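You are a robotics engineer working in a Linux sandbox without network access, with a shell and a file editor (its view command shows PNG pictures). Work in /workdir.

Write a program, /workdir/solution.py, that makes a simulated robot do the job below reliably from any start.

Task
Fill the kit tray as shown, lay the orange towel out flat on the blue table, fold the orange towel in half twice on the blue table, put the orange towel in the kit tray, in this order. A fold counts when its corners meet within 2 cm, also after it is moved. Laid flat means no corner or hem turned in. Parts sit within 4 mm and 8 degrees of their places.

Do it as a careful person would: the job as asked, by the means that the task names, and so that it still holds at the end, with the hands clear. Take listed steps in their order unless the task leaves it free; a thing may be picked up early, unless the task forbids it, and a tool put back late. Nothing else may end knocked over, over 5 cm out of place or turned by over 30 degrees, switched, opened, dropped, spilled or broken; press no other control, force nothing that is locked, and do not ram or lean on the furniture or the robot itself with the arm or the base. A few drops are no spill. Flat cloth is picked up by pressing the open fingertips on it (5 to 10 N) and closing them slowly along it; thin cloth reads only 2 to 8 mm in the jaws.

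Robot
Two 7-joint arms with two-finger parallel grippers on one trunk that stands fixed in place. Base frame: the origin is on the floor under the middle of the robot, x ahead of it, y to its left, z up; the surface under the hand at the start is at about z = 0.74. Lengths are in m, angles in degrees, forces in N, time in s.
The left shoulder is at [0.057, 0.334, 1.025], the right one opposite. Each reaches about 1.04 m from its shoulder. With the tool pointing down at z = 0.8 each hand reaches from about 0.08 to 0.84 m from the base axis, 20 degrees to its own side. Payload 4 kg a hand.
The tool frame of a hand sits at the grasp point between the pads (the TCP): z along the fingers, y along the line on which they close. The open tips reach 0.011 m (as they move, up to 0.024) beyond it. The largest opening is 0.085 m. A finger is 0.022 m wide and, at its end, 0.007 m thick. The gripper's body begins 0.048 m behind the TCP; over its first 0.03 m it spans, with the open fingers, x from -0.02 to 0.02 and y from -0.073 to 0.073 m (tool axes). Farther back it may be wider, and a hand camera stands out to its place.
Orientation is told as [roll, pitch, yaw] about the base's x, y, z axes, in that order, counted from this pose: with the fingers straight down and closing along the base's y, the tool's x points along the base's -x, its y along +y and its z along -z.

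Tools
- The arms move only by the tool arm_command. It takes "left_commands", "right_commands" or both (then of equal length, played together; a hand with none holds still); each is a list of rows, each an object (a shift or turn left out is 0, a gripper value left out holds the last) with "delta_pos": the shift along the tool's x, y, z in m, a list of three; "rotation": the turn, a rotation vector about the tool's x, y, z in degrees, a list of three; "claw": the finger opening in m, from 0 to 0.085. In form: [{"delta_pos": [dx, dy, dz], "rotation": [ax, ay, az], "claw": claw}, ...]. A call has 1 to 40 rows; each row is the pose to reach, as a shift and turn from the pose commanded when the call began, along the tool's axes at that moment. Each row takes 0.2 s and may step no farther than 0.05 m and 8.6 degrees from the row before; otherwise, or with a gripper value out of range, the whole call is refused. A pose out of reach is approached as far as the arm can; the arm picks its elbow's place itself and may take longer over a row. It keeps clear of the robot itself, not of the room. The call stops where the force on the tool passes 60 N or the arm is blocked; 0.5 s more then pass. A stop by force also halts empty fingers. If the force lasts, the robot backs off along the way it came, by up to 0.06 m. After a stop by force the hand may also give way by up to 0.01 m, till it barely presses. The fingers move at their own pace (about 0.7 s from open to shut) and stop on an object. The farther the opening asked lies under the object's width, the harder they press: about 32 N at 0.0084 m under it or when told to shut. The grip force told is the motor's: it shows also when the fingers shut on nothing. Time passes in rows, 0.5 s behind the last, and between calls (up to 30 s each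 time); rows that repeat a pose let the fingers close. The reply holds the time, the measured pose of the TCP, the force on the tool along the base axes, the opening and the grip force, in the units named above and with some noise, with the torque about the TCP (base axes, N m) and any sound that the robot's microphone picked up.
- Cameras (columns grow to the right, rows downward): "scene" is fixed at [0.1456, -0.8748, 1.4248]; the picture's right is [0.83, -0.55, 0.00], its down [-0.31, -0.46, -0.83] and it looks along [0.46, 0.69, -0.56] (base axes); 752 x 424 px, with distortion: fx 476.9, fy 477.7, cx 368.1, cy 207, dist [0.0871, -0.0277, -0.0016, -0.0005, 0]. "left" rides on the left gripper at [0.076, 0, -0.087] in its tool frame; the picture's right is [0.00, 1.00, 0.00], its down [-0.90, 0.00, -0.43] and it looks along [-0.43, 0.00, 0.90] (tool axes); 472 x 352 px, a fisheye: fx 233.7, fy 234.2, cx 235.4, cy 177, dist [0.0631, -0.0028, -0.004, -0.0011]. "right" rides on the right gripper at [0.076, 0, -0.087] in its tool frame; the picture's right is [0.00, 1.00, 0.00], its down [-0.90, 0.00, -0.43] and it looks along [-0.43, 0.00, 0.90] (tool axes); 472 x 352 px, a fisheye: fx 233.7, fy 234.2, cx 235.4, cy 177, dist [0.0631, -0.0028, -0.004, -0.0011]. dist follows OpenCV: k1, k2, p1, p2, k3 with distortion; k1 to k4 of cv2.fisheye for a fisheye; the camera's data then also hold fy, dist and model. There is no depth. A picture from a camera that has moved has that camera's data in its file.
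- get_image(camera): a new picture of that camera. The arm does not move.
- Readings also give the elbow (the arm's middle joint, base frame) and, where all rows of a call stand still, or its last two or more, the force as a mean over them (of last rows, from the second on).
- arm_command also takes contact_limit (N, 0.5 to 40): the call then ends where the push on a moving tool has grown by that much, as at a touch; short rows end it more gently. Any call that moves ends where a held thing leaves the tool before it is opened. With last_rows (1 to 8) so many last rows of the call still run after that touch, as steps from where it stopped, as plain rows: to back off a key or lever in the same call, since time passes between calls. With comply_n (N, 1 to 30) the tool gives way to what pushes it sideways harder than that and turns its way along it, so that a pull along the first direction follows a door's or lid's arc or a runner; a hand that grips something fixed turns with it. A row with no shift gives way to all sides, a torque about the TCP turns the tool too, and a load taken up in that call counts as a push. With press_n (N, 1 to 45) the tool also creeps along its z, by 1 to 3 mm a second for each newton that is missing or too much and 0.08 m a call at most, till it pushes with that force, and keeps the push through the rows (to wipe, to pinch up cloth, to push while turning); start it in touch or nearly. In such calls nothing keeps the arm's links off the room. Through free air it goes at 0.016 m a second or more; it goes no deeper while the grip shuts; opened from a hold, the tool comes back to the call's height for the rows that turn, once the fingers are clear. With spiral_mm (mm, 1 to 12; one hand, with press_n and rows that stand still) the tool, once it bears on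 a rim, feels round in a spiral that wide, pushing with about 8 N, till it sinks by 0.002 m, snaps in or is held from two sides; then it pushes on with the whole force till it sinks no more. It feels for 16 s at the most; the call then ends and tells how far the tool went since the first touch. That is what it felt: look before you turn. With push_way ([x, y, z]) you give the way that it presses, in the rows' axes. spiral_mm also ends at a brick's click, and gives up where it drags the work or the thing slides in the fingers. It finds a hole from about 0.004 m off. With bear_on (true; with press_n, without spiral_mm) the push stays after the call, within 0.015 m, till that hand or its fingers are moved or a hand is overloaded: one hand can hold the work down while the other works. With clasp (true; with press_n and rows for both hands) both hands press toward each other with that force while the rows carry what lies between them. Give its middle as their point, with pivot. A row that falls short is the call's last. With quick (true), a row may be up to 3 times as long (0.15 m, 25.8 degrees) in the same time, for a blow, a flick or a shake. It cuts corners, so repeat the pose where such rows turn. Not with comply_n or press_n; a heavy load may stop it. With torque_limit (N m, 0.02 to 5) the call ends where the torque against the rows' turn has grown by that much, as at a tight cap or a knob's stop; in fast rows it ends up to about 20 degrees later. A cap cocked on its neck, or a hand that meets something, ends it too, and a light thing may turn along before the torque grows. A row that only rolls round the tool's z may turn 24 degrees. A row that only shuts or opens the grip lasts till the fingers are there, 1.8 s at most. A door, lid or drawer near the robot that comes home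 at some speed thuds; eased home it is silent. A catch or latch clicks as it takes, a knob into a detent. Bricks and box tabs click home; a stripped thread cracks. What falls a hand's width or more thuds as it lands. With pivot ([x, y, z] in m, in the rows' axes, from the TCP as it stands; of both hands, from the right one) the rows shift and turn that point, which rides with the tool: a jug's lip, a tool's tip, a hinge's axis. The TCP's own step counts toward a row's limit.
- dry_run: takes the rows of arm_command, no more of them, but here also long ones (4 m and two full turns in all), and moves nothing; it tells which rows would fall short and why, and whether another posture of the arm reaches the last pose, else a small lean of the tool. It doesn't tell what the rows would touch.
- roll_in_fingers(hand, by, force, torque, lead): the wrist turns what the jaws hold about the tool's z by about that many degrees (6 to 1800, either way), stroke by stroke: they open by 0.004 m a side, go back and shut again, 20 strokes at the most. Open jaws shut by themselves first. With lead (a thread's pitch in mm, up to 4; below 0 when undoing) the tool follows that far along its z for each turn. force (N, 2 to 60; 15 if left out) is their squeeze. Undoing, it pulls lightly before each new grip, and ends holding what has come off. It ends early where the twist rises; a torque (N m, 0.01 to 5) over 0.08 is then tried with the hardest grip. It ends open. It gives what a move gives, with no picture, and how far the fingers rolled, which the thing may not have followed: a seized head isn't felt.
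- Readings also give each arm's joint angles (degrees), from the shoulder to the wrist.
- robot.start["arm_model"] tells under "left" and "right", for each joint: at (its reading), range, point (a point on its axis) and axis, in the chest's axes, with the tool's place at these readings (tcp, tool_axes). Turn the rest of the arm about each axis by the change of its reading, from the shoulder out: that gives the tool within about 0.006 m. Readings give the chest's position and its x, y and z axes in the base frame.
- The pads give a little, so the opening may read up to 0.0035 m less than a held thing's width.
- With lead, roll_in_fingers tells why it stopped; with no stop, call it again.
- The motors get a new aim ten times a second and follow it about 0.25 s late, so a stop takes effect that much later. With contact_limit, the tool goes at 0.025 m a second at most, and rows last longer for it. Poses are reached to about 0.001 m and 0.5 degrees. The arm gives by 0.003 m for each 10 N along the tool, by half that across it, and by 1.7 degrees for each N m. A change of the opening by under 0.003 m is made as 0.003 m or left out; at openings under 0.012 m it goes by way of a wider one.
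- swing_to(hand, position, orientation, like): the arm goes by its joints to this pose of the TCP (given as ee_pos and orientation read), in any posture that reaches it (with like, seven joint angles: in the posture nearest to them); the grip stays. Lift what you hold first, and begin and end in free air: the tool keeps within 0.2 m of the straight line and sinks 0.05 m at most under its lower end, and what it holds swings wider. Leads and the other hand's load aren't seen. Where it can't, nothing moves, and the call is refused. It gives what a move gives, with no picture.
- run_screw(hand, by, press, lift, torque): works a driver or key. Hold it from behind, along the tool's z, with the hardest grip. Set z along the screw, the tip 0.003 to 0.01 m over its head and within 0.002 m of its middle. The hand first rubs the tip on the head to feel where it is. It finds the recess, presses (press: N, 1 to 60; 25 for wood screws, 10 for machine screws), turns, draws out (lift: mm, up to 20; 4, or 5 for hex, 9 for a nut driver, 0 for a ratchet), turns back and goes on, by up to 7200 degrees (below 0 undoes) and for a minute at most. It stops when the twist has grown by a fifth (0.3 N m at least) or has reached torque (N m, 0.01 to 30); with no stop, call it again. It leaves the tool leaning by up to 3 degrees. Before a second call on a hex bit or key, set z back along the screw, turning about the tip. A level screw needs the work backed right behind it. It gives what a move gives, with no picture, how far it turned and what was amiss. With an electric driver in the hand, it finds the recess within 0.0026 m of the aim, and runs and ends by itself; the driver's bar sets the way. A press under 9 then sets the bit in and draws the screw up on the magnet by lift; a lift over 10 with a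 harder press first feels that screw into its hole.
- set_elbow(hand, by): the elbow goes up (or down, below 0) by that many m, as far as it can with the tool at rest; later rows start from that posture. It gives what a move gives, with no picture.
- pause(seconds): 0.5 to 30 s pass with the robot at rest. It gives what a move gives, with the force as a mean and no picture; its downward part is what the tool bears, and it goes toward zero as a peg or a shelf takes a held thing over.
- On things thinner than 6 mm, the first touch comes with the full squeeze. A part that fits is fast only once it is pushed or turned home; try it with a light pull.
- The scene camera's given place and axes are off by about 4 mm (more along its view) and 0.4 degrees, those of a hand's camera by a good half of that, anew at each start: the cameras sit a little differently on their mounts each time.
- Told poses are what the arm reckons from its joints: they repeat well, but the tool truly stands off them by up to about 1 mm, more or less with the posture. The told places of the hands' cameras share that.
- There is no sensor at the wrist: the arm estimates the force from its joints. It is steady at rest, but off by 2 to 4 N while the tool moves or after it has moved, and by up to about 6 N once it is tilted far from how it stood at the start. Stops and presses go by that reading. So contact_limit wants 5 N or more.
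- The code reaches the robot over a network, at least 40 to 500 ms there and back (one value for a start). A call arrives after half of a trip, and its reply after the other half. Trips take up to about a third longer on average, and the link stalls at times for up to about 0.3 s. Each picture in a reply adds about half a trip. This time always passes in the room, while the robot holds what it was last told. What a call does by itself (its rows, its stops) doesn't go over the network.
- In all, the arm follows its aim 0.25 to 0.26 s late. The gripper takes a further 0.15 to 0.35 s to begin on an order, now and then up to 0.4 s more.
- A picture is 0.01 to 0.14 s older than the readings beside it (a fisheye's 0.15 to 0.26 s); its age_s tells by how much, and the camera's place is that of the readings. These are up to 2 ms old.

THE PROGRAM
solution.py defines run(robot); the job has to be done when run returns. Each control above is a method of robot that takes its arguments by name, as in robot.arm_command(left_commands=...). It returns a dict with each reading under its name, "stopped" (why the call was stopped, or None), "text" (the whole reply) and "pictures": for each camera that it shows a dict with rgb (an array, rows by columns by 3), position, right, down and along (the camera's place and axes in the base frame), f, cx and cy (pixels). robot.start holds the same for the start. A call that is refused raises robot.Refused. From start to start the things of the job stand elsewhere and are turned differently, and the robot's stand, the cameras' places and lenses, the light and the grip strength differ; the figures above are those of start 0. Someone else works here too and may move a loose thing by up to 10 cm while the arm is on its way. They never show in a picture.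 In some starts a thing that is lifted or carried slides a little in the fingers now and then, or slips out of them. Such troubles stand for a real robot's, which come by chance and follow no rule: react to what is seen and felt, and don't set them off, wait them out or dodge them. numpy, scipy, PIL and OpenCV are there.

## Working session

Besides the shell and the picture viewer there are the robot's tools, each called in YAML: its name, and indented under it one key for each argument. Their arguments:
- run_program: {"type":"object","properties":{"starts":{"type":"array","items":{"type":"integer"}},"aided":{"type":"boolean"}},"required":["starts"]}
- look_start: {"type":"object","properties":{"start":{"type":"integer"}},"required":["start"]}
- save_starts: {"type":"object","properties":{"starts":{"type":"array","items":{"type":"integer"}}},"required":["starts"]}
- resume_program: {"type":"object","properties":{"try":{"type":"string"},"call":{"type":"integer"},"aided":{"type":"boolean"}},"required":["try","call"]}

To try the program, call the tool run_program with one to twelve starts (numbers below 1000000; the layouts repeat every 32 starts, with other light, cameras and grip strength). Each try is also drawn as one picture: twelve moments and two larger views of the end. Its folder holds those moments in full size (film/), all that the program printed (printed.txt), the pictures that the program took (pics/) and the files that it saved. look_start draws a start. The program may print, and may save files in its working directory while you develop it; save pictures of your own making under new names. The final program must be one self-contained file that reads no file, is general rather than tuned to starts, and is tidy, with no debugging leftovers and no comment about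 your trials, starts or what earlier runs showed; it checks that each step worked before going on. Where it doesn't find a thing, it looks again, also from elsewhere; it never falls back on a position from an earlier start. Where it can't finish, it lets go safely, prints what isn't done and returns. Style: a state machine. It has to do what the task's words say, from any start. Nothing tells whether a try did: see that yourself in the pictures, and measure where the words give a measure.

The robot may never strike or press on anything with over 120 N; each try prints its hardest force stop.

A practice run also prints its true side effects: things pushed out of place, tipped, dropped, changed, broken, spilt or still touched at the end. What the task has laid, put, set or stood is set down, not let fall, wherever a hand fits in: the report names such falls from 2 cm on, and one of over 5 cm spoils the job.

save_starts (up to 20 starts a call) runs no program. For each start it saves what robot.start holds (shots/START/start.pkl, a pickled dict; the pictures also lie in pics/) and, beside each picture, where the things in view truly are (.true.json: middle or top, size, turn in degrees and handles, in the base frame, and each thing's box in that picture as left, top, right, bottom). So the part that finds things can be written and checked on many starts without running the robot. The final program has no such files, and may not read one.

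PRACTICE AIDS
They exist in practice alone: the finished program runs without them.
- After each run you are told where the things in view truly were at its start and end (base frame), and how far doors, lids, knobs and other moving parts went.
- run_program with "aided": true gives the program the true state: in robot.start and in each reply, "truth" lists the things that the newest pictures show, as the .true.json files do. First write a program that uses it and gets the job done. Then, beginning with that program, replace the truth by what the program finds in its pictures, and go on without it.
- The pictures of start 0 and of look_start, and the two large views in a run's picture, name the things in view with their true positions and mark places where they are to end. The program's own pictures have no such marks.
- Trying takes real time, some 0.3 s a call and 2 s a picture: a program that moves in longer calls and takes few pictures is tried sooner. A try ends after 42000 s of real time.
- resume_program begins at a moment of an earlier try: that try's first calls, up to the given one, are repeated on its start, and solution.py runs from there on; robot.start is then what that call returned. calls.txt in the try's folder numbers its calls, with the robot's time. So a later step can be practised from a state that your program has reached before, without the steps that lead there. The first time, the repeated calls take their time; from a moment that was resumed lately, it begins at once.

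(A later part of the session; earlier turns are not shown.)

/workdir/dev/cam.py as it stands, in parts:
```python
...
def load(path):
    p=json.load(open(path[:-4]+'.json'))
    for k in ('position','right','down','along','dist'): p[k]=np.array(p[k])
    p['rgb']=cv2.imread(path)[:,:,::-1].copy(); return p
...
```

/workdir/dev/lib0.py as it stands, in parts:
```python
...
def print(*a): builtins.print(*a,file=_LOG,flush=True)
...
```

```bash
cd /workdir && cat src/b_view.py src/c_things.py
```

```text
# ---------------------------------------------------------------- pictures

UNSEEN, OTHER, TABLE, DARK, LIGHT, BLUISH, PURPLE, BLUE, GREEN, YELLOW, RED, ORANGE = range(12)
TABLE_COLOUR = np.float32([0.45, 0.61, 0.79])


def classify(rgb):
    """Colour classes of a picture that is balanced on the table's blue."""
    hue, sat, value = cv2.split(cv2.cvtColor(rgb, cv2.COLOR_RGB2HSV))
    coloured = sat * value > 0.07
    grey = ~coloured | (value < 0.22) | (sat < 0.31 + 0.25 * np.maximum(0, 0.7 - value))
    yellow_from = 65 - 40 * sat
    rules = [(BLUE, coloured & (abs(hue - 217) < 14) & (sat > 0.70 - 0.1 * value)),
             (TABLE, ~grey & (hue > 195) & (hue < 217)),
             (BLUISH, ~grey & (hue >= 217) & (hue <= 231)),
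             (PURPLE, coloured & (abs(hue - 262) < 31) & (sat > 0.31)),
             (GREEN, coloured & (abs(hue - 145) < 45) & (sat > 0.25)),
             (RED, coloured & (abs(wrap(hue + 12)) < 20) & (sat > 0.45)),
             (YELLOW, coloured & (hue > yellow_from) & (hue < 85) & (sat > 0.25)),
             (ORANGE, coloured & (hue > 8) & (hue <= yellow_from) & (sat > 0.25)),
             (DARK, grey & (value < 0.62)),
             (LIGHT, grey)]
    return np.select([mask for _, mask in rules], [label for label, _ in rules], OTHER).astype(np.uint8)


def largest_blob(mask):
    labels, count = ndimage.label(mask)
    return labels == 1 + np.argmax(np.bincount(labels.ravel())[1:]) if count else mask


def convex_fill(canvas, pixels, value):
    hull = cv2.convexHull(np.round(np.clip(pixels, -1e4, 1e4) * 16).astype(np.int32))
    cv2.fillConvexPoly(canvas, hull, value, shift=4)


def climb(score, start, steps, halvings):
    """Pattern search for the greatest score. Returns the place and its score."""
    place, steps = np.array(start, float), np.array(steps, float)
    best = score(place)
    for _ in range(halvings):
        for _ in range(12):
            before = best
            for move in np.vstack([np.diag(steps), -np.diag(steps)]):
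                if move.any() and (value := score(place + move)) > best:
                    place, best = place + move, value
            if best == before:
                break
        steps /= 2
    return place, best


class View:
    """One picture of a hand camera, with its geometry and colour classes."""

    def __init__(self, picture, pose, width):
        self.pose, self.width = pose, width
        self.position = np.array(picture["position"])
        self.axes = np.array([picture[name] for name in ("right", "down", "along")])
        self.focus = np.array([picture["f"], picture["fy"]])
        self.centre = np.array([picture["cx"], picture["cy"]])
        self.lens = np.poly1d([*picture["dist"][::-1], 1.0])
        rgb = cv2.GaussianBlur(np.asarray(picture["rgb"], np.float32) / 255, (0, 0), 0.6)
        self.rgb = rgb * self._balance(rgb)
        self.labels = classify(self.rgb)
        self._blank_hand()

    def remounted(self, mount_error):
        """The same picture, with the camera shifted and turned on its mount."""
        view = copy.copy(self)
        view.position = self.position + self.pose.axes @ mount_error[:3]
        view.axes = Rotation.from_rotvec(self.pose.axes @ mount_error[3:], degrees=True).apply(self.axes)
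        return view

    def project(self, points):
        d = (np.asarray(points) - self.position) @ self.axes.T
        across = np.hypot(d[..., 0], d[..., 1]) + 1e-12
        angle = np.minimum(np.arctan2(across, d[..., 2]), 1.5)
        return d[..., :2] * (angle * self.lens(angle ** 2) / across)[..., None] * self.focus + self.centre

    def on_plane(self, pixels, z):
        """Where the rays through these pixels meet a level plane."""
        d = (np.asarray(pixels, float) - self.centre) / self.focus
        bent = np.linalg.norm(d, axis=-1, keepdims=True) + 1e-12
        angles = np.linspace(0, 1.5, 300)
        angle = np.interp(bent, angles * self.lens(angles ** 2), angles)
        ray = np.concatenate([d / bent * np.sin(angle), np.cos(angle)], -1) @ self.axes
        return self.position + ray * (z - self.position[2]) / np.minimum(ray[..., 2:], -1e-3)

    def sample(self, image, points, interpolation=cv2.INTER_LINEAR):
        """The image's values at a two-dimensional array of points."""
        return cv2.remap(image, self.project(points).astype(np.float32), None, interpolation)

    def labels_at(self, points):
        return self.sample(self.labels, points, cv2.INTER_NEAREST)

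    @staticmethod
    def _balance(rgb):
        hue, sat, value = cv2.split(cv2.cvtColor(rgb, cv2.COLOR_RGB2HSV))
        table = (abs(hue - 205) < 25) & (sat > 0.12) & (value > 0.35)
        if table.sum() < 500:
            return np.ones(3, np.float32)
        chroma = sat * value
        table &= chroma > 0.75 * np.percentile(chroma[table], 80)
        return TABLE_COLOUR / np.median(rgb[table], axis=0)

    def _blank_hand(self):
        hidden = np.zeros_like(self.labels)
        for box in finger_boxes(self.width):
            convex_fill(hidden, self.project(self.pose.p + box @ self.pose.axes.T), 1)
        rows, columns = np.indices(hidden.shape)
        right, down = (columns - self.centre[0]) / self.focus[0], (rows - self.centre[1]) / self.focus[1]
        hidden[(np.hypot(right, down) > 1.18) | (down > 0.58) | ((down > 0.4) & (abs(right) > 0.4))] = 1
        self.labels[cv2.dilate(hidden, np.ones((7, 7), np.uint8)) > 0] = UNSEEN


# ---------------------------------------------------------------- table and tray

@dataclass(frozen=True)
class Frame:
    """A level frame: its origin, and the azimuth of its x axis."""
    origin: np.ndarray
    ahead: float

    def point(self, x, y, z=TABLE_Z):
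        x, y, z = (np.asarray(v, float)[..., None] for v in (x, y, z))
        return at_height(self.origin, 0) + x * unit(self.ahead) + y * unit(self.ahead + 90) + z * UP

    def coordinates(self, points):
        d = np.asarray(points) - self.origin
        return d @ unit(self.ahead), d @ unit(self.ahead + 90)

    def nudged(self, x, y, turn):
        return replace(self, origin=self.point(x, y), ahead=self.ahead + turn)


@dataclass(frozen=True)
class Table(Frame):
    """The origin is the point of the near edge that lies closest to the robot."""
    right_end: float
    left_end: float

    FREE_DEPTH = 0.39  # the card and the carton stand behind this

    def carries(self, points, margin=0.0):
        x, y = self.coordinates(points)
        return (x > margin) & (x < 0.55) & (y > self.right_end + margin) & (y < self.left_end - margin)


def find_table(views):
    grid = Frame(np.zeros(3), 0).point(*np.mgrid[0:1.3:0.004, -1.2:1.2:0.004])
    blue = np.any([view.labels_at(grid) == TABLE for view in views], axis=0)
    points = grid[largest_blob(ndimage.binary_opening(blue, iterations=3))]
    if len(points) < 6000:
        raise Setback("the blue table is not in sight")
    outline = points[cv2.convexHull(np.float32(points[:, :2]), returnPoints=False).ravel()]
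    sides = [(a, b) for a, b in itertools.combinations(outline, 2) if flat_distance(a, b) > 0.3]

    def support(side):
        normal = unit(wrap(azimuth(side[1] - side[0]) + 90, 180))
        depth = (points - side[0]) @ normal
        return np.count_nonzero(abs(depth) < 0.008) if depth.min() > -0.008 else 0

    a, b = max(sides, key=support)
    ahead = wrap(azimuth(b - a) + 90, 180)
    along = outline @ unit(ahead + 90)
    return Table(unit(ahead) * (a @ unit(ahead)), ahead, along.min(), along.max())


class Tray(Frame):
    """The origin is the middle of the row of pockets."""
    FLOOR_Z, SEAT_Z, INSERT_Z, RIM_Z = 0.744, 0.748, 0.770, 0.772
    HALF_WIDTH, NEAR_END, FAR_END, WALL = 0.126, -0.282, 0.038, 0.005
    INSERT_HALF_DEPTH = 0.034

    def pocket(self, kind):
        return self.point(0, kind.pocket_y, self.SEAT_Z)

    def surface_z(self, points):
        """The height of the tray, or of the table beside it, under these points."""
        x, y = self.coordinates(points)
        inside = np.minimum(np.minimum(x - self.NEAR_END, self.FAR_END - x), self.HALF_WIDTH - abs(y))
        return np.select([inside < 0, inside < self.WALL, x > -self.INSERT_HALF_DEPTH],
                         [TABLE_Z, self.RIM_Z, self.INSERT_Z], self.FLOOR_Z)


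@lru_cache
def insert_edges():
    """Points on the edges of the light insert, and the directions toward their light side."""
    def rectangle(y, half_x, half_y, light):
        for sign in (1, -1):
            for s in np.arange(0.003 - half_y, half_y - 0.002, 0.003):
                yield sign * half_x, y + s, sign * light, 0
            for s in np.arange(0.003 - half_x, half_x - 0.002, 0.003):
                yield s, y + sign * half_y, 0, sign * light

    rows = list(rectangle(0, Tray.INSERT_HALF_DEPTH, Tray.HALF_WIDTH - 0.0035, -1))
    for kind in KIT:
        if kind.is_round:
            radius = kind.width / 2 + 0.001
            rows += [(radius * np.cos(a), kind.pocket_y + radius * np.sin(a), np.cos(a), np.sin(a))
                     for a in np.arange(0, 2 * np.pi, 0.003 / radius)]
        else:
            rows += rectangle(kind.pocket_y, kind.length / 2 + 0.001, kind.width / 2 + 0.001, 1)
    return np.array(rows).T


def fit_tray(guess, view):
    """Lays the insert's edges over the picture. Returns the tray and the share of edges that show."""
    x, y, toward_x, toward_y = insert_edges()
    brightness = np.ascontiguousarray(view.rgb[..., 0])

    def contrast(tray, spread):
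        offsets = spread * np.array([[1], [0.5], [-0.5], [-1]])
        points = tray.point(x + offsets * toward_x, y + offsets * toward_y, Tray.INSERT_Z)
        rise = [0.5, 0.5, -0.5, -0.5] @ view.sample(brightness, points)
        return np.tanh(3 * rise) * (view.labels_at(points) != UNSEEN).all(0)

    tray = guess
    for spread in (0.006, 0.002):
        best, _ = climb(lambda d: contrast(tray.nudged(*d), spread).sum(), [0, 0, 0],
                        [spread / 2, spread / 2, 300 * spread], 4)
        tray = tray.nudged(*best)
    return tray, np.mean(contrast(tray, 0.003) > 0.25)


def calibrate(tray, views):
    """How the camera sits off on its mount (a shift and a turn, in tool axes), from
    pictures of the insert taken with the hand turned different ways."""
    x, y, toward_x, toward_y = insert_edges()
    offsets = np.linspace(-0.003, 0.003, 13)[:, None]
    sightings = []
    for view in views:
        seen, _ = fit_tray(tray, view)
        points = seen.point(x + offsets * toward_x, y + offsets * toward_y, Tray.INSERT_Z)
        rise = np.diff(view.sample(np.ascontiguousarray(view.rgb[..., 0]), points), axis=0)
        weight = np.maximum(rise, 0) ** 2 + 1e-9
        edge = (weight * (offsets[1:] + offsets[:-1]) / 2).sum(0) / weight.sum(0)
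        clear = (rise.sum(0) > 0.12) & (view.labels_at(points) != UNSEEN).all(0)
        if clear.mean() < 0.5:
            raise Setback("the tray's pockets do not show clearly")
        pixels = view.project(seen.point(x + edge * toward_x, y + edge * toward_y, Tray.INSERT_Z))
        sightings.append((view, pixels, clear))

    scale = np.array([0.002] * 3 + [0.2] * 3 + [0.02, 0.02, 5])

    def misfit(unknowns):
        mount_error, nudge = np.split(unknowns * scale, [6])
        misses = [3 * unknowns]
        for view, pixels, clear in sightings:
            a, b = tray.nudged(*nudge).coordinates(view.remounted(mount_error).on_plane(pixels, Tray.INSERT_Z))
            misses.append(1000 * ((a - x) * toward_x + (b - y) * toward_y)[clear])
        return np.concatenate(misses)

    fit = least_squares(misfit, np.zeros(9))
    if fit.fun.std() > 0.9 or abs(fit.x[:6]).max() > 4:
        raise Setback("the pictures of the tray do not agree")
    return (fit.x * scale)[:6]


def find_tray(table, views):
    """Searches the table for the insert's pattern of light and dark."""
    cell = 0.003
    x, y = np.mgrid[0.1:0.55:cell, table.right_end - 0.05:table.left_end:cell]
    grid = table.point(x, y, Tray.INSERT_Z)
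    edge_x, edge_y, toward_x, toward_y = insert_edges()
    found = []
    for view in views:
        picture = view.sample(np.minimum(view.rgb[..., 0], view.rgb[..., 2]), grid)
        matches = []
        for turn in range(-24, 25, 3):
            stencil = np.zeros((71, 101), np.float32)
            for sign in (1, -1):
                spots = Frame(np.zeros(3), turn).point(edge_x + 0.004 * sign * toward_x,
                                                       edge_y + 0.004 * sign * toward_y)
                np.add.at(stencil, tuple(np.round(spots[:, :2] / cell + [35, 50]).astype(int).T), sign)
            match = cv2.filter2D(picture, -1, stencil)
            matches.append((match.max(), turn, grid.reshape(-1, 3)[match.argmax()]))
        _, turn, middle = max(matches, key=lambda m: m[0])
        found.append(fit_tray(Tray(middle, table.ahead + turn), view))
    tray, share = max(found, key=lambda f: f[1])
    return tray if share > 0.4 else None


# ---------------------------------------------------------------- the kit's parts

def rings(*profile):
    """Points of a solid of revolution, from (radius, height) pairs."""
    return np.array([r * unit(a) + z * UP for r, z in profile for a in range(0, 360, 15)])


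@dataclass(frozen=True, eq=False)
class Kind:
    """A part of the kit; its own z runs from the foot to the cap."""
    name: str
    width: float
    length: float
    height: float
    grip_height: float
    pocket_y: float
    body_colour: int
    body: np.ndarray
    cap_colour: int
    cap: np.ndarray
    labelled: bool = False

    @property
    def is_round(self):
        return self.width == self.length


# In the order of the card's steps.
KIT = [
    Kind("gloss bottle", 0.038, 0.038, 0.117, 0.069, 0.0974,
         PURPLE, rings((0.018, 0), (0.019, 0.002), (0.019, 0.045), (0.019, 0.088), (0.012, 0.096)),
         DARK, rings((0.012, 0.096), (0.012, 0.117)), labelled=True),
    Kind("rain repellent bottle", 0.032, 0.032, 0.086, 0.046, 0.0494,
         BLUE, rings((0.015, 0), (0.016, 0.002), (0.016, 0.03), (0.016, 0.061), (0.0105, 0.068)),
         DARK, rings((0.0105, 0.068), (0.0105, 0.086)), labelled=True),
    Kind("scent vial", 0.022, 0.022, 0.066, 0.046, 0.0086,
         GREEN, rings((0.0105, 0), (0.0105, 0.047)), LIGHT, rings((0.011, 0.047), (0.011, 0.066))),
    Kind("wax pot", 0.052, 0.052, 0.048, 0.042, -0.0433,
         YELLOW, rings((0.025, 0), (0.025, 0.034)), DARK, rings((0.026, 0.034), (0.026, 0.048))),
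    Kind("applicator block", 0.028, 0.042, 0.052, 0.044, -0.0993,
         RED, box_points((-0.014, 0.014), (-0.021, 0.021), (0, 0.042), 0.02),
         DARK, box_points((-0.013, 0.013), (-0.020, 0.020), (0.042, 0.052), 0.02)),
]


@dataclass(frozen=True)
class Part:
    kind: Kind
    middle: np.ndarray
    axes: np.ndarray

    def place(self, points):
        """From the part's own frame into the base frame."""
        return self.middle + (points - UP * self.kind.height / 2) @ self.axes.T

    @property
    def points(self):
        return self.place(np.vstack([self.kind.body, self.kind.cap]))

    @property
    def foot(self):
        return self.place(np.zeros(3))

    @property
    def lean(self):
        return np.degrees(np.arccos(np.clip(self.axes[2, 2], -1, 1)))

    def moved(self, x, y, z=0.0, turn=0.0, tip=0.0):
        """Shifted, turned about the upright, and tipped farther the way that it leans."""
        hinge = unit(azimuth(self.axes[:, 2]) + 90)
        rotation = cv2.Rodrigues(UP * np.radians(turn))[0] @ cv2.Rodrigues(hinge * np.radians(tip))[0]
        return Part(self.kind, self.middle + [x, y, z], rotation @ self.axes)


def seated(kind, tray):
    """The part as it stands in its pocket."""
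    return Part(kind, tray.pocket(kind) + UP * kind.height / 2, np.eye(3)).moved(0, 0, 0, tray.ahead + 90)


class Match:
    """Tells how well a part in a given pose agrees with the colours in one picture."""
    ZOOM = 3

    def __init__(self, kind, view):
        self.view = view
        body, cap = np.full((2, ORANGE + 1), -0.4, np.float32)
        body[[TABLE, DARK, LIGHT, BLUISH]] = (-1, -0.4, 0.4, 0.5) if kind.labelled else (-1, -0.4, -0.8, -0.2)
        cap[[TABLE, kind.body_colour, LIGHT, BLUISH]] = -1, -1, -0.2, 0.1
        body[kind.body_colour], cap[kind.cap_colour] = 1, 0.8
        body[[UNSEEN, OTHER]] = cap[[UNSEEN, OTHER]] = 0
        self.worth = [cv2.resize(table[view.labels], None, fx=self.ZOOM, fy=self.ZOOM) for table in (body, cap)]

    def tally(self, part, hidden_below=0.0):
        """The summed worth of the pixels that the part covers, and their number."""
        solids = [np.maximum(part.place(solid), [-9, -9, hidden_below]) for solid in (part.kind.body, part.kind.cap)]
        outlines = [(self.view.project(solid) + 0.5) * self.ZOOM - 0.5 for solid in solids]
        size = self.worth[0].shape[::-1]
        low = np.clip(np.vstack(outlines).min(0) - 1, 0, size).astype(int)
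        high = np.clip(np.vstack(outlines).max(0) + 2, 0, size).astype(int)
        if (high <= low).any():
            return 0.0, 0
        canvas = np.zeros((high - low)[::-1], np.uint8)
        cap_in_front = (self.view.position - solids[1][0]) @ part.axes[:, 2] > 0
        for piece in (0, 1) if cap_in_front else (1, 0):
            convex_fill(canvas, outlines[piece] - low, piece + 1)
        window = np.s_[low[1]:high[1], low[0]:high[0]]
        return sum(self.worth[piece][window][canvas == piece + 1].sum() for piece in (0, 1)), np.count_nonzero(canvas)

    def score(self, part, hidden_below=0.0):
        return self.tally(part, hidden_below)[0]

    def quality(self, part, hidden_below=0.0):
        worth, count = self.tally(part, hidden_below)
        return worth / max(count, 200)


def resting_turns(kind):
    """The ways in which the part can rest: on its foot, on a side, on its cap."""
    spins = [0] if kind.is_round else [0, 90]
    turns = [0] if kind.is_round else range(0, 180, 30)
    leans = (0, 180) if kind.height < 2 * kind.width else (0,)
    angles = [(turn, lean, 0) for lean in leans for turn in turns]
    angles += [(turn, 90, spin) for turn in range(0, 360, 30) for spin in spins]
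    return Rotation.from_euler("ZYZ", angles, degrees=True).as_matrix()


def refine(part, matches, step=0.004, free=False):
    """Shifts and turns the part to its best agreement; free lets it also rise and tip."""
    turn = 0 if part.kind.is_round and abs(part.axes[2, 2]) > 0.999 else 8
    best, score = climb(lambda d: sum(match.score(part.moved(*d)) for match in matches),
                        np.zeros(5), [step, step, step * free, turn, 8 * free], 5)
    return part.moved(*best), score


def find_part(kind, views, table, tray):
    """The pose that explains the pictures best, or None."""
    matches = [Match(kind, view) for view in views]
    sightings = []
    for view in views:
        _, _, stats, centroids = cv2.connectedComponentsWithStats(np.uint8(view.labels == kind.body_colour))
        blobs = [(area, pixel) for area, pixel in zip(stats[1:, cv2.CC_STAT_AREA], centroids[1:])
                 if area > 6 and table.carries(view.on_plane(pixel, TABLE_Z + 0.03), -0.03)]
        sightings += [(view, pixel) for _, pixel in sorted(blobs, key=lambda blob: -blob[0])[:3]]
    guesses = {}
    for (number, (view, pixel)), axes in itertools.product(enumerate(sightings), resting_turns(kind)):
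        part = Part(kind, np.zeros(3), axes)
        body, bottom = part.place(UP * kind.body[:, 2].max() / 2), part.points[:, 2].min()
        for level in (TABLE_Z, Tray.FLOOR_Z, Tray.INSERT_Z):
            guess = part.moved(*view.on_plane(pixel, level + body[2] - bottom) - body)
            if level == TABLE_Z or abs(tray.surface_z(guess.middle) - level) < 0.003:
                score = sum(match.score(guess) for match in matches)
                guesses.setdefault((number, round(part.lean), level), []).append((score, guess))
    leaders = sorted((max(group, key=lambda g: g[0]) for group in guesses.values()), key=lambda g: -g[0])
    leaders = [guess for _, guess in leaders]
    fits = [refine(guess, matches) for stance in (0, 90, 180)
            for guess in [guess for guess in leaders if round(guess.lean) == stance][:3]]
    if not fits:
        return None
    if not kind.is_round:
        fits += [refine(part.moved(0, 0, 0, turn), matches) for part, _ in fits for turn in (60, 120)]
    part, score = max(fits, key=lambda fit: fit[1] * (1.1 if fit[0].lean < 1 else 1))
    if part.lean > 1 and len(views) > 1:
        propped, better = refine(part, matches, free=True)
        if better > 1.1 * score and propped.points[:, 2].min() > TABLE_Z - 0.004:
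            part = propped
    return part if max(match.quality(part) for match in matches) > 0.2 else None
```

```bash
cd /workdir && cat src/d_plan.py src/e_towel.py src/z_debug.py
```

```text
# ---------------------------------------------------------------- planning the parts' moves

class Terrain:
    """The heights of all that stands on the table."""
    CELL, CORNER, SHAPE = 0.002, np.array([-0.2, -1.0]), (450, 1000)
    CROWDING = ((0.0, np.inf), (0.002, 4.0), (0.004, 2.2), (0.008, 1.2), (0.014, 0.5))  # gap, cost

    def __init__(self, table, tray, parts, towel):
        self.table = table
        x, y = np.indices(self.SHAPE) * self.CELL + self.CORNER[:, None, None]
        behind = x - Table.FREE_DEPTH
        card = np.clip(2.5 * behind, 0, 0.27) * (y < table.coordinates(tray.origin)[1] + 0.29)
        carton = 0.125 * (behind > 0.07)
        covered = cv2.fillPoly(np.zeros(self.SHAPE, np.uint8), [self._cells(towel)[:, ::-1]], 1)
        depth = cv2.distanceTransform(covered, cv2.DIST_L2, 3) * self.CELL
        heap = covered * np.minimum(0.02 + 0.8 * depth, 0.08)
        heights = np.maximum(tray.surface_z(table.point(x, y)), TABLE_Z + np.max([card, carton, heap], axis=0))
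        for part in parts:
            for solid in (part.place(part.kind.body), part.place(part.kind.cap)):
                tiers = np.zeros(self.SHAPE)
                for level in np.unique(solid[:, 2].round(3)):
                    convex_fill(tiers, self._cells(solid[solid[:, 2] > level - 0.001])[:, ::-1], level)
                heights = np.maximum(heights, tiers)
        self._swollen = {0: np.float32(heights)}

    def _cells(self, points):
        cells = (np.stack(self.table.coordinates(points), -1) - self.CORNER) / self.CELL
        return np.clip(np.round(cells), 0, np.subtract(self.SHAPE, 1)).astype(np.int32)

    def height(self, points, margin):
        """The greatest height within the margin around each point."""
        reach = round(margin / self.CELL)
        if reach not in self._swollen:
            disc = cv2.getStructuringElement(cv2.MORPH_ELLIPSE, (2 * reach + 1,) * 2)
            self._swollen[reach] = cv2.dilate(self._swollen[0], disc)
        cells = self._cells(points)
        return self._swollen[reach][cells[..., 0], cells[..., 1]]

    def overlap(self, points, margin):
        """How far the points would have to rise to be clear."""
        return (self.height(points, margin) - points[:, 2]).max()

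    def awkwardness(self, hand, pose, opening):
        """The cost of lowering the hand into this pose; infinite where it can't be done."""
        if not (in_reach(hand, pose) and in_reach(hand, pose.shifted(0.1 * UP))):
            return np.inf
        points = pose.p + hand_points(opening) @ pose.axes.T
        crowding = next((cost for margin, cost in self.CROWDING if self.overlap(points, margin) > -0.002), 0.0)
        return crowding + (pose.tilt / 35) ** 2 + (wrist_turn(hand, pose) / 110) ** 2

    def free_spots(self, radius):
        spots = self.table.point(*np.mgrid[0.07:0.34:0.025, -0.9:0.9:0.025]).reshape(-1, 3)
        return spots[self.table.carries(spots, 0.06) & (self.height(spots, radius) < TABLE_Z + 0.002)]


@dataclass(frozen=True)
class Grasp:
    """A way to hold a part: the hand's pose with the part where it now is."""
    hand: str
    pose: Pose
    part: Part
    bite: float = 0.0  # how far the fingertips reach past the grip point
    cost: float = 0.0

    @property
    def span(self):
        across_width = abs(self.part.axes[:, 0] @ self.pose.axes[:, 1]) > 0.7
        return self.part.kind.width if across_width else self.part.kind.length

    @property
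    def opening(self):
        return self.span + 0.022

    def carried_to(self, pose):
        """Where the part is once the hand has gone to that pose."""
        turn = pose.axes @ self.pose.axes.T
        return Part(self.part.kind, pose.p + turn @ (self.part.middle - self.pose.p), turn @ self.part.axes)

    def pitch(self):
        """How far the part leans toward the camera; as much more tilt stands it up."""
        axis = self.part.axes[:, 2]
        return np.degrees(np.arctan2(axis @ unit(self.pose.head), axis[2]))

    def setting_on(self, spot, head, tilt):
        """The pose that rests the part on the spot."""
        pose = Pose(self.pose.p, head, tilt)
        part = self.carried_to(pose)
        return pose.shifted(spot - at_height(part.middle, part.points[:, 2].min()))


@dataclass(frozen=True)
class Transfer:
    grasp: Grasp
    place: Pose
    cost: float
    into_pocket: bool = False


POCKET_PLAY = 0.004  # how far the fingers must at least open among the seated parts
LEAST_TILT, MOST_TILT = -36, 66


def grasps_of(part, terrain):
    kind = part.kind
    if abs(part.lean - 90) < 75:
        heads, tilts = azimuth(part.axes[:, 2]) + np.array([0, 180]), (-35, -25, 0, 15, 30, 45, 55, 62)
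    else:
        heads = azimuth(part.axes[:, 0]) + np.arange(0, 360, 15 if kind.is_round else 90)
        tilts = (0, 10, 20, 30, 40, 50, 60) if part.lean < 90 else (-35, -28, 55, 62)
    point = part.place(UP * (kind.grip_height if part.lean < 135 else kind.height - kind.grip_height))
    found = []
    for hand, head, tilt in itertools.product(HANDS, heads, tilts):
        for bite in (0.015, 0.009, 0.003):
            if bite + kind.height - kind.grip_height > 0.010:
                grasp = Grasp(hand, Pose.of_tips(point, wrap(head), tilt, width=kind.width), part, bite)
                pose = grasp.pose.shifted(bite * grasp.pose.axes[:, 2])
                cost = terrain.awkwardness(hand, pose, grasp.opening) + 100 * (0.015 - bite)
                if cost < np.inf:
                    found.append(replace(grasp, pose=pose, cost=cost))
    return sorted(found, key=lambda grasp: grasp.cost)


def cheapest(transfers):
    return min((t for t in transfers if t and t.cost < np.inf), key=lambda t: t.cost, default=None)


def unlike(grasps):
    """The cheapest of the grasps that hold the part the same way."""
    kept = {}
    for grasp in grasps:
        kept.setdefault((grasp.hand, grasp.span, grasp.bite, round(grasp.pose.tilt + grasp.pitch())), grasp)
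    return list(kept.values())


def plan_insertion(grasps, tray, terrain):
    def options(grasp):
        kind, tilt = grasp.part.kind, grasp.pose.tilt + grasp.pitch()
        squared = 0 if grasp.span == kind.width else 90
        for turn in range(0, 360, 15 if kind.is_round else 180) if LEAST_TILT < tilt < MOST_TILT else ():
            place = grasp.setting_on(tray.pocket(kind), wrap(tray.ahead + squared + turn), tilt)
            cost = terrain.awkwardness(grasp.hand, place, grasp.span + POCKET_PLAY)
            yield Transfer(grasp, place, grasp.cost + cost, into_pocket=True)

    return cheapest(option for grasp in unlike(grasps) for option in options(grasp))


def plan_set_down(grasp, tilt, spots, terrain, turns=range(-120, 121, 30)):
    """The best way to rest the part, with the hand at this tilt, on the first spot that allows it."""
    for spot in spots if LEAST_TILT < tilt < MOST_TILT else ():
        places = [grasp.setting_on(spot, azimuth(spot - SHOULDER[grasp.hand]) + turn, tilt) for turn in turns]
        best = cheapest(Transfer(grasp, place, grasp.cost + terrain.awkwardness(grasp.hand, place, grasp.opening))
                        for place in places)
        if best:
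            return best
    return None


def nearest(spots, point, count):
    return spots[np.argsort(np.linalg.norm(spots - point, axis=1))[:count]]


def plan_handover(grasps, tray, terrain):
    """Moves the part to a spot from where a hand can take it on to its pocket."""
    part = grasps[0].part
    spots = terrain.free_spots(part.kind.length / 2 + 0.035)
    stretch = [np.linalg.norm((spots - SHOULDER[hand])[:, :2], axis=1) for hand in HANDS]
    spots = spots[np.argsort(np.max(stretch, axis=0))[:24:4]]
    options = []
    for grasp, spot in itertools.product(unlike(grasps)[:3], spots):
        for turns in [range(-120, 121, 30)] if part.kind.is_round else [(-30,), (30,), (90,)]:
            first = plan_set_down(grasp, grasp.pose.tilt + grasp.pitch(), [spot], terrain, turns)
            second = first and plan_insertion(grasps_of(grasp.carried_to(first.place), terrain), tray, terrain)
            if second:
                options.append(replace(first, cost=first.cost + second.cost))
        if len(options) >= 3:
            break
    return cheapest(options)


def plan_righting(grasps, terrain):
    """Stands a fallen part up, or else lays it so that this can be done next."""
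    part = grasps[0].part
    spots = terrain.free_spots(0.06)
    handy = nearest(spots, terrain.table.point(0.12, 0.0), 12)
    choices = np.vstack([nearest(spots, part.middle, 6), handy])
    if part.lean > 135:
        return cheapest(plan_set_down(grasp, grasp.pose.tilt + by, choices, terrain)
                        for grasp in unlike(grasps) for by in (90, -90))
    standing = cheapest(plan_set_down(grasp, grasp.pose.tilt + grasp.pitch(), choices, terrain) for grasp in grasps)
    return standing or cheapest(
        plan_set_down(grasp, grasp.pose.tilt + grasp.pitch() - 90 * np.sign(grasp.pitch()), handy, terrain,
                      (-30, 0, 30) if grasp.pitch() < 0 else (-120, 120)) for grasp in grasps)


def plan_transfer(part, tray, terrain):
    """The next move on the part's way into its pocket."""
    grasps = grasps_of(part, terrain)
    if not grasps:
        raise Setback(f"no hand gets at the {part.kind.name}")
    if part.lean > 15:
        transfer = plan_righting(grasps, terrain)
    else:
        transfer = plan_insertion(grasps, tray, terrain)
        if not transfer or transfer.cost > 3:
            handover = plan_handover(grasps, tray, terrain)
            transfer = cheapest([transfer, handover and replace(handover, cost=handover.cost + 1)])
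    if not transfer:
        raise Setback(f"there is no way to move the {part.kind.name}")
    return transfer


def lowest_route(start, goal, hand, radius, terrain):
    """A way over the table that goes round things rather than over them."""
    table = terrain.table
    spots = table.point(*np.mgrid[0:0.47:0.01, -0.9:0.9:0.01])
    stretch = np.linalg.norm((spots - SHOULDER[hand])[..., :2], axis=-1)
    farthest = max(0.68, *(flat_distance(end, SHOULDER[hand]) for end in (start, goal)))
    toll = (1 + 150 * (terrain.height(spots, radius) - TABLE_Z) + 3 * ~table.carries(spots, 0.06)
            + 10 * ~table.carries(spots, 0.025) + 100 * (stretch > farthest)).ravel()
    spots = spots.reshape(-1, 3)
    a, b = cKDTree(spots).query_pairs(0.023, output_type="ndarray").T
    roads = csr_matrix(((toll[a] + toll[b]) * np.linalg.norm(spots[a] - spots[b], axis=1), (a, b)), (len(spots),) * 2)
    first, last = (np.linalg.norm((spots - end)[:, :2], axis=1).argmin() for end in (start, goal))
    _, onward = dijkstra(roads, directed=False, indices=last, return_predecessors=True)
    route = [first]
    while route[-1] != last:
        route.append(onward[route[-1]])
    return np.vstack([at_height(start, TABLE_Z), spots[route[1:-1]], at_height(goal, TABLE_Z)])


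def carry_path(grasp, start, end, terrain, clearance=0.013):
    """Poses that take the part from above one pose to above the other, close over what is below it."""
    hand, kind = grasp.hand, grasp.part.kind
    route = lowest_route(start.p, end.p, hand, kind.length / 2 + 0.02, terrain)
    travelled = np.r_[0, np.cumsum(np.linalg.norm(np.diff(route, axis=0), axis=1) + 1e-6)]
    turns = wrist_turn(hand, start), wrist_turn(hand, end)
    count = int(max(travelled[-1] / 0.018, np.hypot(turns[1] - turns[0], end.tilt - start.tilt) / 5)) + 2
    poses, heights = [], []
    for share in np.linspace(0, 1, count):
        p = np.array([np.interp(share * travelled[-1], travelled, column) for column in route.T])
        for easing in np.linspace(1, 0, 21):
            head = azimuth(p - SHOULDER[hand]) + easing * np.interp(share, (0, 1), turns)
            pose = Pose(at_height(p, start.p[2] + 0.04), head, np.interp(share, (0, 1), (start.tilt, end.tilt)))
            if in_reach(hand, pose):
                break
        load = np.vstack([pose.p + hand_points(grasp.span) @ pose.axes.T, grasp.carried_to(pose).points])
        poses.append(pose)
        heights.append(pose.p[2] + terrain.overlap(load, 0.008) + clearance)
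    heights = ndimage.maximum_filter1d(heights, 3)
    return [replace(pose, p=at_height(pose.p, z)) for pose, z in zip(poses, heights)]


# ---------------------------------------------------------------- seeing the towel

def towel_outline(table, views):
    """The outline of the towel on the table: orange in some picture, and bare in none."""
    grid = table.point(*np.mgrid[-0.02:0.5:0.002, table.right_end + 0.03:table.left_end:0.002], TABLE_Z + 0.005)
    labels = np.array([view.labels_at(grid) for view in views])
    mask = (labels == ORANGE).any(0) & ~(labels == TABLE).any(0)
    mask = largest_blob(ndimage.binary_opening(mask, iterations=2))
    if mask.sum() < 2000:
        raise Setback("the towel is not in sight")
    contours, _ = cv2.findContours(np.uint8(mask), cv2.RETR_EXTERNAL, cv2.CHAIN_APPROX_NONE)
    columns, rows = contours[0][:, 0].T
    return grid[rows, columns]


# ---- development only
import builtins, pickle, time as _time
_LOG = open('log.txt', 'w')
def log(*a): builtins.print(*a, file=_LOG, flush=True)
np.set_printoptions(precision=4, suppress=True, linewidth=200)
class Spy:
    def __init__(s, robot):
        s.r = robot; s.start = robot.start; s.Refused = robot.Refused; s.n = 0; s.truth = {}; s.truths = {}; s.note(robot.start)
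    def note(s, r):
        for t in r.get('truth') or []:
            s.truth[t['name'] + ('_top' if 'top' in t else '')] = t
        if r.get('pictures'):
            s.truths[s.n] = dict(s.truth); pickle.dump(s.truths, open('truths.pkl', 'wb'))
    def __getattr__(s, name):
        def call(**kw):
            try: r = getattr(s.r, name)(**kw)
            except s.r.Refused as e:
                log('   REFUSED', name, e); raise
            s.n += 1; s.note(r)
            if name == 'get_image': log('   #%d pic %s' % (s.n, kw['camera']))
            elif 'time' in r:
                hs = [h for h in HANDS if h + '_commands' in kw or kw.get('hand') == h]
                ex = [l for l in r['text'].split('\n') if not l.startswith(('left_', 'right_', 'chest', 'time', 'truth', 'left joints', 'right joints'))]
                o = {k: v for k, v in kw.items() if not k.endswith('_commands') and k not in ('hand', 'position', 'orientation', 'like', 'push_way')}
                for h in hs:
                    log('   #%d %.1f' % (s.n, r['time']), h[0], r[h + '_ee_pos'], r[h + '_orientation'], 'F', r[h + '_contact_force'], 'w', r[h + '_width'], r[h + '_grasp_force'], 'q', [round(q) for q in r[h + '_joint angles']], o or '', ex or '')
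            return r
        return call
Pose.__repr__ = lambda s: '<%.3f %.3f %.3f h%.0f t%.0f r%.0f>' % (*s.p, s.head, s.tilt, s.roll)
def check_tray(job, share):
    t = job.robot.robot.truth.get('kit tray_top')
    if t: log('TRAY share %.2f' % share, ((job.tray.origin - t['top'] - .157 * unit(t['yaw'] + 90))[:2] * 1e3).round(1), '%.1f' % (job.tray.ahead - t['yaw'] - 90))
def check_part(job, part, tag):
    t = job.robot.robot.truth.get(part.kind.name)
    if t: log('PART', part.kind.name[:5], tag, ((part.middle - t['centre']) * 1e3).round(1), 'lean %.0f/%.0f' % (part.lean, t['tilt']), '' if part.kind.is_round else 'yaw %.0f' % wrap(azimuth(part.axes[:, 0]) - t['yaw'], 180))
    else: log('PART', part.kind.name[:5], tag, part.middle, 'lean %.0f' % part.lean)
def check_held(job):
    if job.robot.robot.truth:
        job.robot.view(job.held.hand); check_part(job, job.held.carried_to(job.robot.pose(job.held.hand)), 'held')
```

```bash
cd /workdir && cat src/f_job.py
```

```text
# ---------------------------------------------------------------- looking and travelling

TRAVEL_Z = 0.91
# Ways to look at a spot, in order of preference: the hand's tilt and the slant of the line of sight.
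FROM_ABOVE = ((12, 0), (22, 10), (32, 20), (42, 30), (55, 42))
OBLIQUELY = ((-5, -27), (35, 30), (45, 38), (10, -12), (55, 45))


class Robot(Arms):
    """The arms with their cameras."""

    def __init__(self, robot):
        super().__init__(robot)
        self.mount_error = {}

    def view(self, hand):
        picture = self.robot.get_image(camera=hand)["pictures"][hand]
        view = View(picture, self.pose(hand), np.clip(self.width(hand), 0, OPEN))
        return view.remounted(self.mount_error.get(hand, np.zeros(6)))

    @staticmethod
    def viewpoint(hand, target, height, turn=0.0, ways=FROM_ABOVE):
        """A pose for looking at the target, turned as nearly as can be by that much from the arm's line."""
        for easing, (tilt, slant) in itertools.product((1, 0.7, 0.4, 0), ways):
            head = azimuth(target - SHOULDER[hand]) + easing * turn
            camera = target + height * (UP - np.tan(np.radians(slant)) * unit(head))
            pose = Pose.of_camera(camera, head, tilt)
            if in_reach(hand, pose):
                return pose
        raise Setback(f"the {hand} hand cannot look there")

    @staticmethod
    def rest_pose(hand):
        bearing = 55 * SIDE[hand]
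        return Pose(at_height(SHOULDER[hand] + 0.54 * unit(bearing), 1.04), bearing, 15)

    def travel(self, goals, claw=None):
        """Takes hands to their poses over the tops of the things on the table."""
        self.move({hand: [self.pose(hand).raised_to(TRAVEL_Z), goal.raised_to(TRAVEL_Z), goal]
                   for hand, goal in goals.items()}, claw=claw)

    def rest(self, *hands):
        """Parks hands out to their own sides, in the plain posture."""
        away = {hand: self.rest_pose(hand) for hand in hands
                if flat_distance(self.pose(hand).p, self.rest_pose(hand).p) > 0.02}
        if away:
            self.travel(away)
        for hand in hands:
            if self.is_twisted(hand):
                self.unwind(hand, self.rest_pose(hand))

    def make_way_for(self, hand):
        self.rest(*(other for other in HANDS if other != hand))

    def look(self, poses):
        """Pictures from the given pose of each hand."""
        self.travel(poses, claw=OPEN)
        self.stay(poses, [None])
        return [self.view(hand) for hand in poses]

    def look_round(self, hand, target, height, turns, ways=FROM_ABOVE):
        self.make_way_for(hand)
        return [self.look({hand: self.viewpoint(hand, target, height, turn, ways)})[0] for turn in turns]

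    def lower_until_touch(self, hand, depth, step=0.003):
        self.follow({hand: [self.pose(hand).shifted(-depth * UP)]}, step=step, contact_limit=7)


def nearer_hand(point):
    return min(HANDS, key=lambda hand: flat_distance(point, SHOULDER[hand]))


# ---------------------------------------------------------------- the job

class Job:
    """A state machine: each state is a method that returns the next state."""

    def __init__(self, robot):
        self.robot = Robot(robot)
        self.refusal = robot.Refused
        self.table = self.tray = self.towel = self.transfer = self.held = None
        self.loose = {}  # the parts outside their pockets, as last seen
        self.filled = []
        self.setbacks = 0

    def run(self):
        state = self.get_bearings
        while state:
            log("STATE", state.__name__)
            try:
                state = state()
            except (Setback, self.refusal) as trouble:
                log("SETBACK", trouble)
                self.setbacks += 1
                state = self.recover if self.setbacks < 12 else None

    def recover(self):
        """Sets down what is held, clears the hands and starts the stage afresh."""
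        robot = self.robot
        grasp, self.held = self.held, None
        if grasp and robot.width(grasp.hand) > grasp.span - 0.005:
            here = robot.pose(grasp.hand)
            terrain = self.terrain(without=grasp.part.kind)
            spots = nearest(terrain.free_spots(0.05), here.p, 30)
            if (transfer := plan_set_down(grasp, here.tilt, spots, terrain)):
                path = carry_path(grasp, here, transfer.place, terrain, clearance=0.025)
                robot.follow({grasp.hand: path + [transfer.place.shifted(0.025 * UP)]})
            robot.lower_until_touch(grasp.hand, 0.16, step=0.005)
        if grasp:
            robot.stay([grasp.hand], [grasp.span + POCKET_PLAY, None])
        for hand in HANDS:
            robot.follow({hand: [robot.pose(hand).raised_to(TRAVEL_Z + 0.02)]})
        robot.rest(*HANDS)
        return self.survey if self.robot.mount_error else self.get_bearings

    def get_bearings(self):
        """Finds the table and the tray, and calibrates the camera that will work there."""
        robot = self.robot
        poses = {hand: Pose(np.array([0.55, 0.32 * SIDE[hand], 1.1]), 0, 20) for hand in HANDS}
        for hand in HANDS:
            robot.unwind(hand, poses[hand])
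        views = robot.look(poses)
        self.table = find_table(views)
        self.tray = find_tray(self.table, views)
        if not self.tray:
            raise Setback("the tray is not in sight")
        hand = nearer_hand(self.tray.origin)
        views = robot.look_round(hand, at_height(self.tray.origin, Tray.INSERT_Z), 0.23, (-80, 0, 80))
        robot.mount_error[hand] = calibrate(self.tray, views)
        self.see_tray([view.remounted(robot.mount_error[hand]) for view in views])
        return self.survey

    # ------------------------------------------------------------ filling the tray

    @property
    def wanted(self):
        """The next part on the card."""
        return next((kind for kind in KIT if kind not in self.filled), None)

    def terrain(self, without=None):
        parts = [seated(kind, self.tray) for kind in self.filled]
        parts += [part for kind, part in self.loose.items() if kind is not without]
        return Terrain(self.table, self.tray, parts, self.towel)

    def see_tray(self, views):
        """Follows the tray, which is light and shifts. Returns whether it was seen."""
        tray, share = max((fit_tray(self.tray, view) for view in views), key=lambda fit: fit[1])
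        tray = tray if share > 0.45 else find_tray(self.table, views)
        self.tray = tray or self.tray
        check_tray(self, share)
        return tray is not None

    def survey(self):
        """Looks over the whole table."""
        robot, table = self.robot, self.table
        shift = 0.06 * np.sin(2.0 * self.setbacks)
        targets = {"left": table.point(0.22 + shift, table.left_end - 0.18 + shift),
                   "right": self.tray.point(-0.1 + shift, 0.0)}
        views = robot.look({hand: robot.viewpoint(hand, targets[hand], 0.44) for hand in HANDS})
        farther_in = targets["left"] - 0.27 * unit(table.ahead + 90)
        views += robot.look({"left": robot.viewpoint("left", farther_in, 0.44, turn=20)})
        self.see_tray(views)
        self.towel = towel_outline(table, views)
        for kind in KIT:
            if kind not in self.filled and (part := find_part(kind, views, table, self.tray)):
                self.loose[kind] = part
                check_part(self, part, "survey")
            elif kind is self.wanted:
                raise Setback(f"the {kind.name} is not in sight")
        return self.choose_move

    def choose_move(self):
        """Looks closely at the next part and plans what to do with it."""
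        kind, rough = self.wanted, self.loose[self.wanted].middle
        views = self.robot.look_round(nearer_hand(rough), at_height(rough, 0.77), 0.25, (-45, 45), OBLIQUELY)
        part = find_part(kind, views, self.table, self.tray)
        if not part:
            raise Setback(f"the {kind.name} is not where it was")
        self.loose[kind] = part
        check_part(self, part, "close")
        self.transfer = plan_transfer(part, self.tray, self.terrain(without=kind))
        log("PLAN", self.transfer.grasp.hand, self.transfer.grasp.pose, self.transfer.place, self.transfer.cost, self.transfer.into_pocket)
        return self.pick_part

    def see_again(self, grasp, tolerance):
        """The part as the grasping hand sees it now."""
        match = Match(grasp.part.kind, self.robot.view(grasp.hand))
        part, _ = refine(grasp.part, [match], step=0.002)
        check_part(self, part, "again q%.2f" % match.quality(part))
        if match.quality(part) < 0.3 or flat_distance(part.middle, grasp.part.middle) > tolerance:
            raise Setback(f"the {part.kind.name} has moved")
        return part

    def pick_part(self):
        robot, grasp = self.robot, self.transfer.grasp
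        hand = grasp.hand
        robot.make_way_for(hand)
        lift = UP * (grasp.part.points[:, 2].max() + 0.04 - grasp.pose.p[2])
        robot.travel({hand: grasp.pose.shifted(lift)}, claw=OPEN if lift[2] > 0.12 else grasp.opening)
        robot.stay([hand], [None])
        part = self.see_again(grasp, 0.012)
        turn = Rotation.from_matrix(part.axes @ grasp.part.axes.T).as_rotvec(degrees=True)[2]
        pose = replace(grasp.pose.shifted(part.middle - grasp.part.middle), head=grasp.pose.head + turn)
        robot.move({hand: [pose.shifted(lift - 0.008 * UP), pose]}, step=0.01, contact_limit=12)
        part = self.see_again(replace(grasp, part=part), 0.008)
        pose = robot.pose(hand)
        centring = pose.axes[:, 1] * ((pose.p - part.middle) @ pose.axes[:, 1])
        self.held = Grasp(hand, pose, part.moved(*centring))
        robot.stay([hand], [grasp.span + 0.004, grasp.span - 0.010, None])
        if abs(robot.width(hand) - grasp.span + 0.001) > 0.004:
            raise Setback(f"the fingers did not close on the {part.kind.name}")
        return self.carry_part

    def check_hold(self):
        if self.robot.width(self.held.hand) < self.held.span - 0.005:
            raise Setback(f"the {self.wanted.name} has slipped out")

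    def carry_part(self):
        robot, grasp, place = self.robot, self.held, self.transfer.place
        path = carry_path(grasp, grasp.pose, place, self.terrain(without=self.wanted))
        log("CARRY", len(path), np.round([p.p[2] - grasp.pose.p[2] for p in path[::3]], 3))
        robot.move({grasp.hand: path}, step=0.025)
        self.check_hold()
        return self.insert_part if self.transfer.into_pocket else self.set_part_down

    def let_part_go(self):
        """Opens the fingers as far as the neighbours allow, and draws them up."""
        self.check_hold()
        robot, grasp, terrain = self.robot, self.held, self.terrain(without=self.wanted)
        pose = robot.pose(grasp.hand)
        roomy = (play for play in (0.02, 0.012, 0.007)
                 if terrain.overlap(pose.p + hand_points(grasp.span + play) @ pose.axes.T, 0.002) < 0.003)
        robot.stay([grasp.hand], [grasp.span + next(roomy, POCKET_PLAY), None])
        self.loose[self.wanted], self.held = grasp.carried_to(pose), None
        robot.move({grasp.hand: [robot.pose(grasp.hand).raised_to(TRAVEL_Z)]}, step=0.025)

    def set_part_down(self):
        hand = self.held.hand
        self.robot.move({hand: [self.transfer.place.shifted(0.013 * UP)]}, step=0.015)
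        self.robot.lower_until_touch(hand, 0.025)
        self.let_part_go()
        return self.choose_move

    def insert_part(self):
        robot, grasp, place, kind = self.robot, self.held, self.transfer.place, self.wanted
        hand = grasp.hand
        depth, turn = Tray.INSERT_Z - Tray.SEAT_Z, place.head - self.tray.ahead
        for search in (5, 7, 9):
            robot.stay([hand], [None])
            before = self.tray.pocket(kind)
            self.see_tray([robot.view(hand)])
            if flat_distance(before, self.tray.pocket(kind)) > 0.015:
                raise Setback("the tray has moved")
            place = grasp.setting_on(self.tray.pocket(kind), self.tray.ahead + turn, place.tilt)
            above = place.shifted((depth + 0.013) * UP)
            robot.move({hand: [above.raised_to(robot.pose(hand).p[2]), above]}, step=0.015)
            check_held(self)
            robot.follow({hand: [above.shifted(-0.003 * UP), place.shifted(-0.006 * UP)]}, step=0.003, contact_limit=7)
            if robot.pose(hand).p[2] > place.p[2] + depth / 2:
                self.check_hold()
                robot.stay([hand], [None, None], press_n=10, spiral_mm=search, push_way=(-UP @ place.axes).tolist())
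            log("DEPTH %.1f" % (1e3 * (robot.pose(hand).p[2] - place.p[2])))
            if robot.pose(hand).p[2] < place.p[2] + depth / 2:
                self.let_part_go()
                return self.check_seat
            self.check_hold()
            robot.move({hand: [robot.pose(hand).shifted((depth + 0.006) * UP)]}, step=0.01)
        raise Setback(f"the {kind.name} does not go into its pocket")

    def check_seat(self):
        kind, hand = self.wanted, self.transfer.grasp.hand
        views = self.robot.look_round(hand, at_height(self.tray.origin, 0.79), 0.24, [0], OBLIQUELY[1:])
        self.see_tray(views)
        quality = Match(kind, views[0]).quality(seated(kind, self.tray), Tray.INSERT_Z)
        check_part(self, seated(kind, self.tray), "SEAT q%.2f raised %.2f" % (quality, Match(kind, views[0]).quality(seated(kind, self.tray).moved(0, 0, .01), Tray.INSERT_Z)))
        if quality < 0.4:
            raise Setback(f"the {kind.name} is not in its pocket")
        self.filled.append(kind)
        del self.loose[kind]
        return self.survey if self.wanted else None


def run(robot):
    Job(Spy(robot)).run()
```

```bash
cd /workdir && cat /tmp/t.py; python3 - <<'E'
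import json,glob,numpy as np
for n in range(32):
    T={}
    for f in glob.glob(f'shots/{n}/pics/*.true.json'):
        for t in json.load(open(f))['things']:
            T[t['name']+('_top' if 'top' in t else '')]=t
    if n==0: print({k:{a:b for a,b in v.items() if a!='box'} for k,v in T.items()})
E
```

```text
exec(open('dev/off.py').read())
import time,re
txt=open('/tmp/all.txt').read().split('== ')[1:]
for s in (0,2,6,12,13,18,20,26,28):
    th={}
    for c in ('scene','left','right'):
        for t in json.load(open(f'shots/{s}/pics/000_{c}.true.json'))['things']: th[t['name']+('_top' if 'top' in t else '')]=t
    f=th['blue table_top']['yaw']+90; c=np.array(th['blue table_top']['top']); a=c@unit(f+90)
    tb=Table(unit(f)*(c@unit(f)-.364),f,a-.64,a+.64); tr=Tray(np.array(th['kit tray_top']['top'])+.157*unit(f),f)
    loose={k:Part(k,np.array(th[k.name]['centre']),np.eye(3)).moved(0,0,0,th[k.name]['yaw']) for k in KIT if k.name in th}
    tw=np.array(th['orange towel']['corners']+th['orange towel']['own_corners']); tw=tw[cv2.convexHull(np.float32(tw[:,:2]),returnPoints=False).ravel()]
    done=[];o=[];t0=time.time()
    for k in list(loose):
        p=loose.pop(k); T=Terrain(tb,tr,done+list(loose.values()),tw); r=k.name[0]
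        for i in range(3):
            try: x=plan_transfer(p,tr,T)
            except Setback as e: r+=' FAIL'; break
            P=carry_path(x.grasp,x.grasp.pose,x.place,T); h=np.array([q.p[2] for q in P])-x.grasp.pose.p[2]
            r+=' %s%d>%d b%d c%.0f'%(x.grasp.hand[0].upper(),x.place.tilt,x.place.head,x.grasp.bite*1e3+.1,x.cost)
            if x.into_pocket: break
            p=x.grasp.carried_to(x.place)
        done.append(seated(k,tr)); o.append(r)
    print(s,' | '.join(o),'%.0fs'%(time.time()-t0))
{'gloss bottle': {'name': 'gloss bottle', 'centre': [0.771, 0.319, 0.798], 'size': [0.038, 0.038, 0.117], 'yaw': 16.0, 'tilt': 0, 'foot_top_z': [0.74, 0.857]}, 'rain repellent bottle': {'name': 'rain repellent bottle', 'centre': [0.522, 0.451, 0.783], 'size': [0.032, 0.032, 0.086], 'yaw': 104.0, 'tilt': 0, 'foot_top_z': [0.74, 0.826]}, 'scent vial': {'name': 'scent vial', 'centre': [0.456, -0.041, 0.773], 'size': [0.022, 0.022, 0.066], 'yaw': 102.0, 'tilt': 0, 'foot_top_z': [0.74, 0.806]}, 'wax pot': {'name': 'wax pot', 'centre': [0.582, 0.357, 0.764], 'size': [0.052, 0.052, 0.048], 'yaw': 113.0, 'tilt': 0, 'foot_top_z': [0.74, 0.788]}, 'applicator block': {'name': 'applicator block', 'centre': [0.687, 0.208, 0.766], 'size': [0.028, 0.042, 0.052], 'yaw': -104.0, 'tilt': 0, 'foot_top_z': [0.74, 0.792]}, 'orange towel': {'name': 'orange towel', 'centre': [0.661, 0.061, 0.76], 'corners': [[0.759, 0.086, 0.747], [0.568, 0.214, 0.743], [0.531, 0.047, 0.743], [0.653, -0.071, 0.743]], 'top_z': 0.816, 'own_corners': [[0.711, 0.133, 0.743], [0.746, -0.009, 0.748], [0.653, -0.071, 0.743], [0.568, 0.214, 0.743]], 'lies_open': 0.36}, 'blue table_top': {'name': 'blue table', 'top': [0.744, -0.11, 0.74], 'size': [1.28, 0.728], 'yaw': -90.0}, 'kit tray_top': {'name': 'kit tray',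 'top': [0.545, -0.445, 0.744], 'size': [0.242, 0.24], 'yaw': -90.0}}
```

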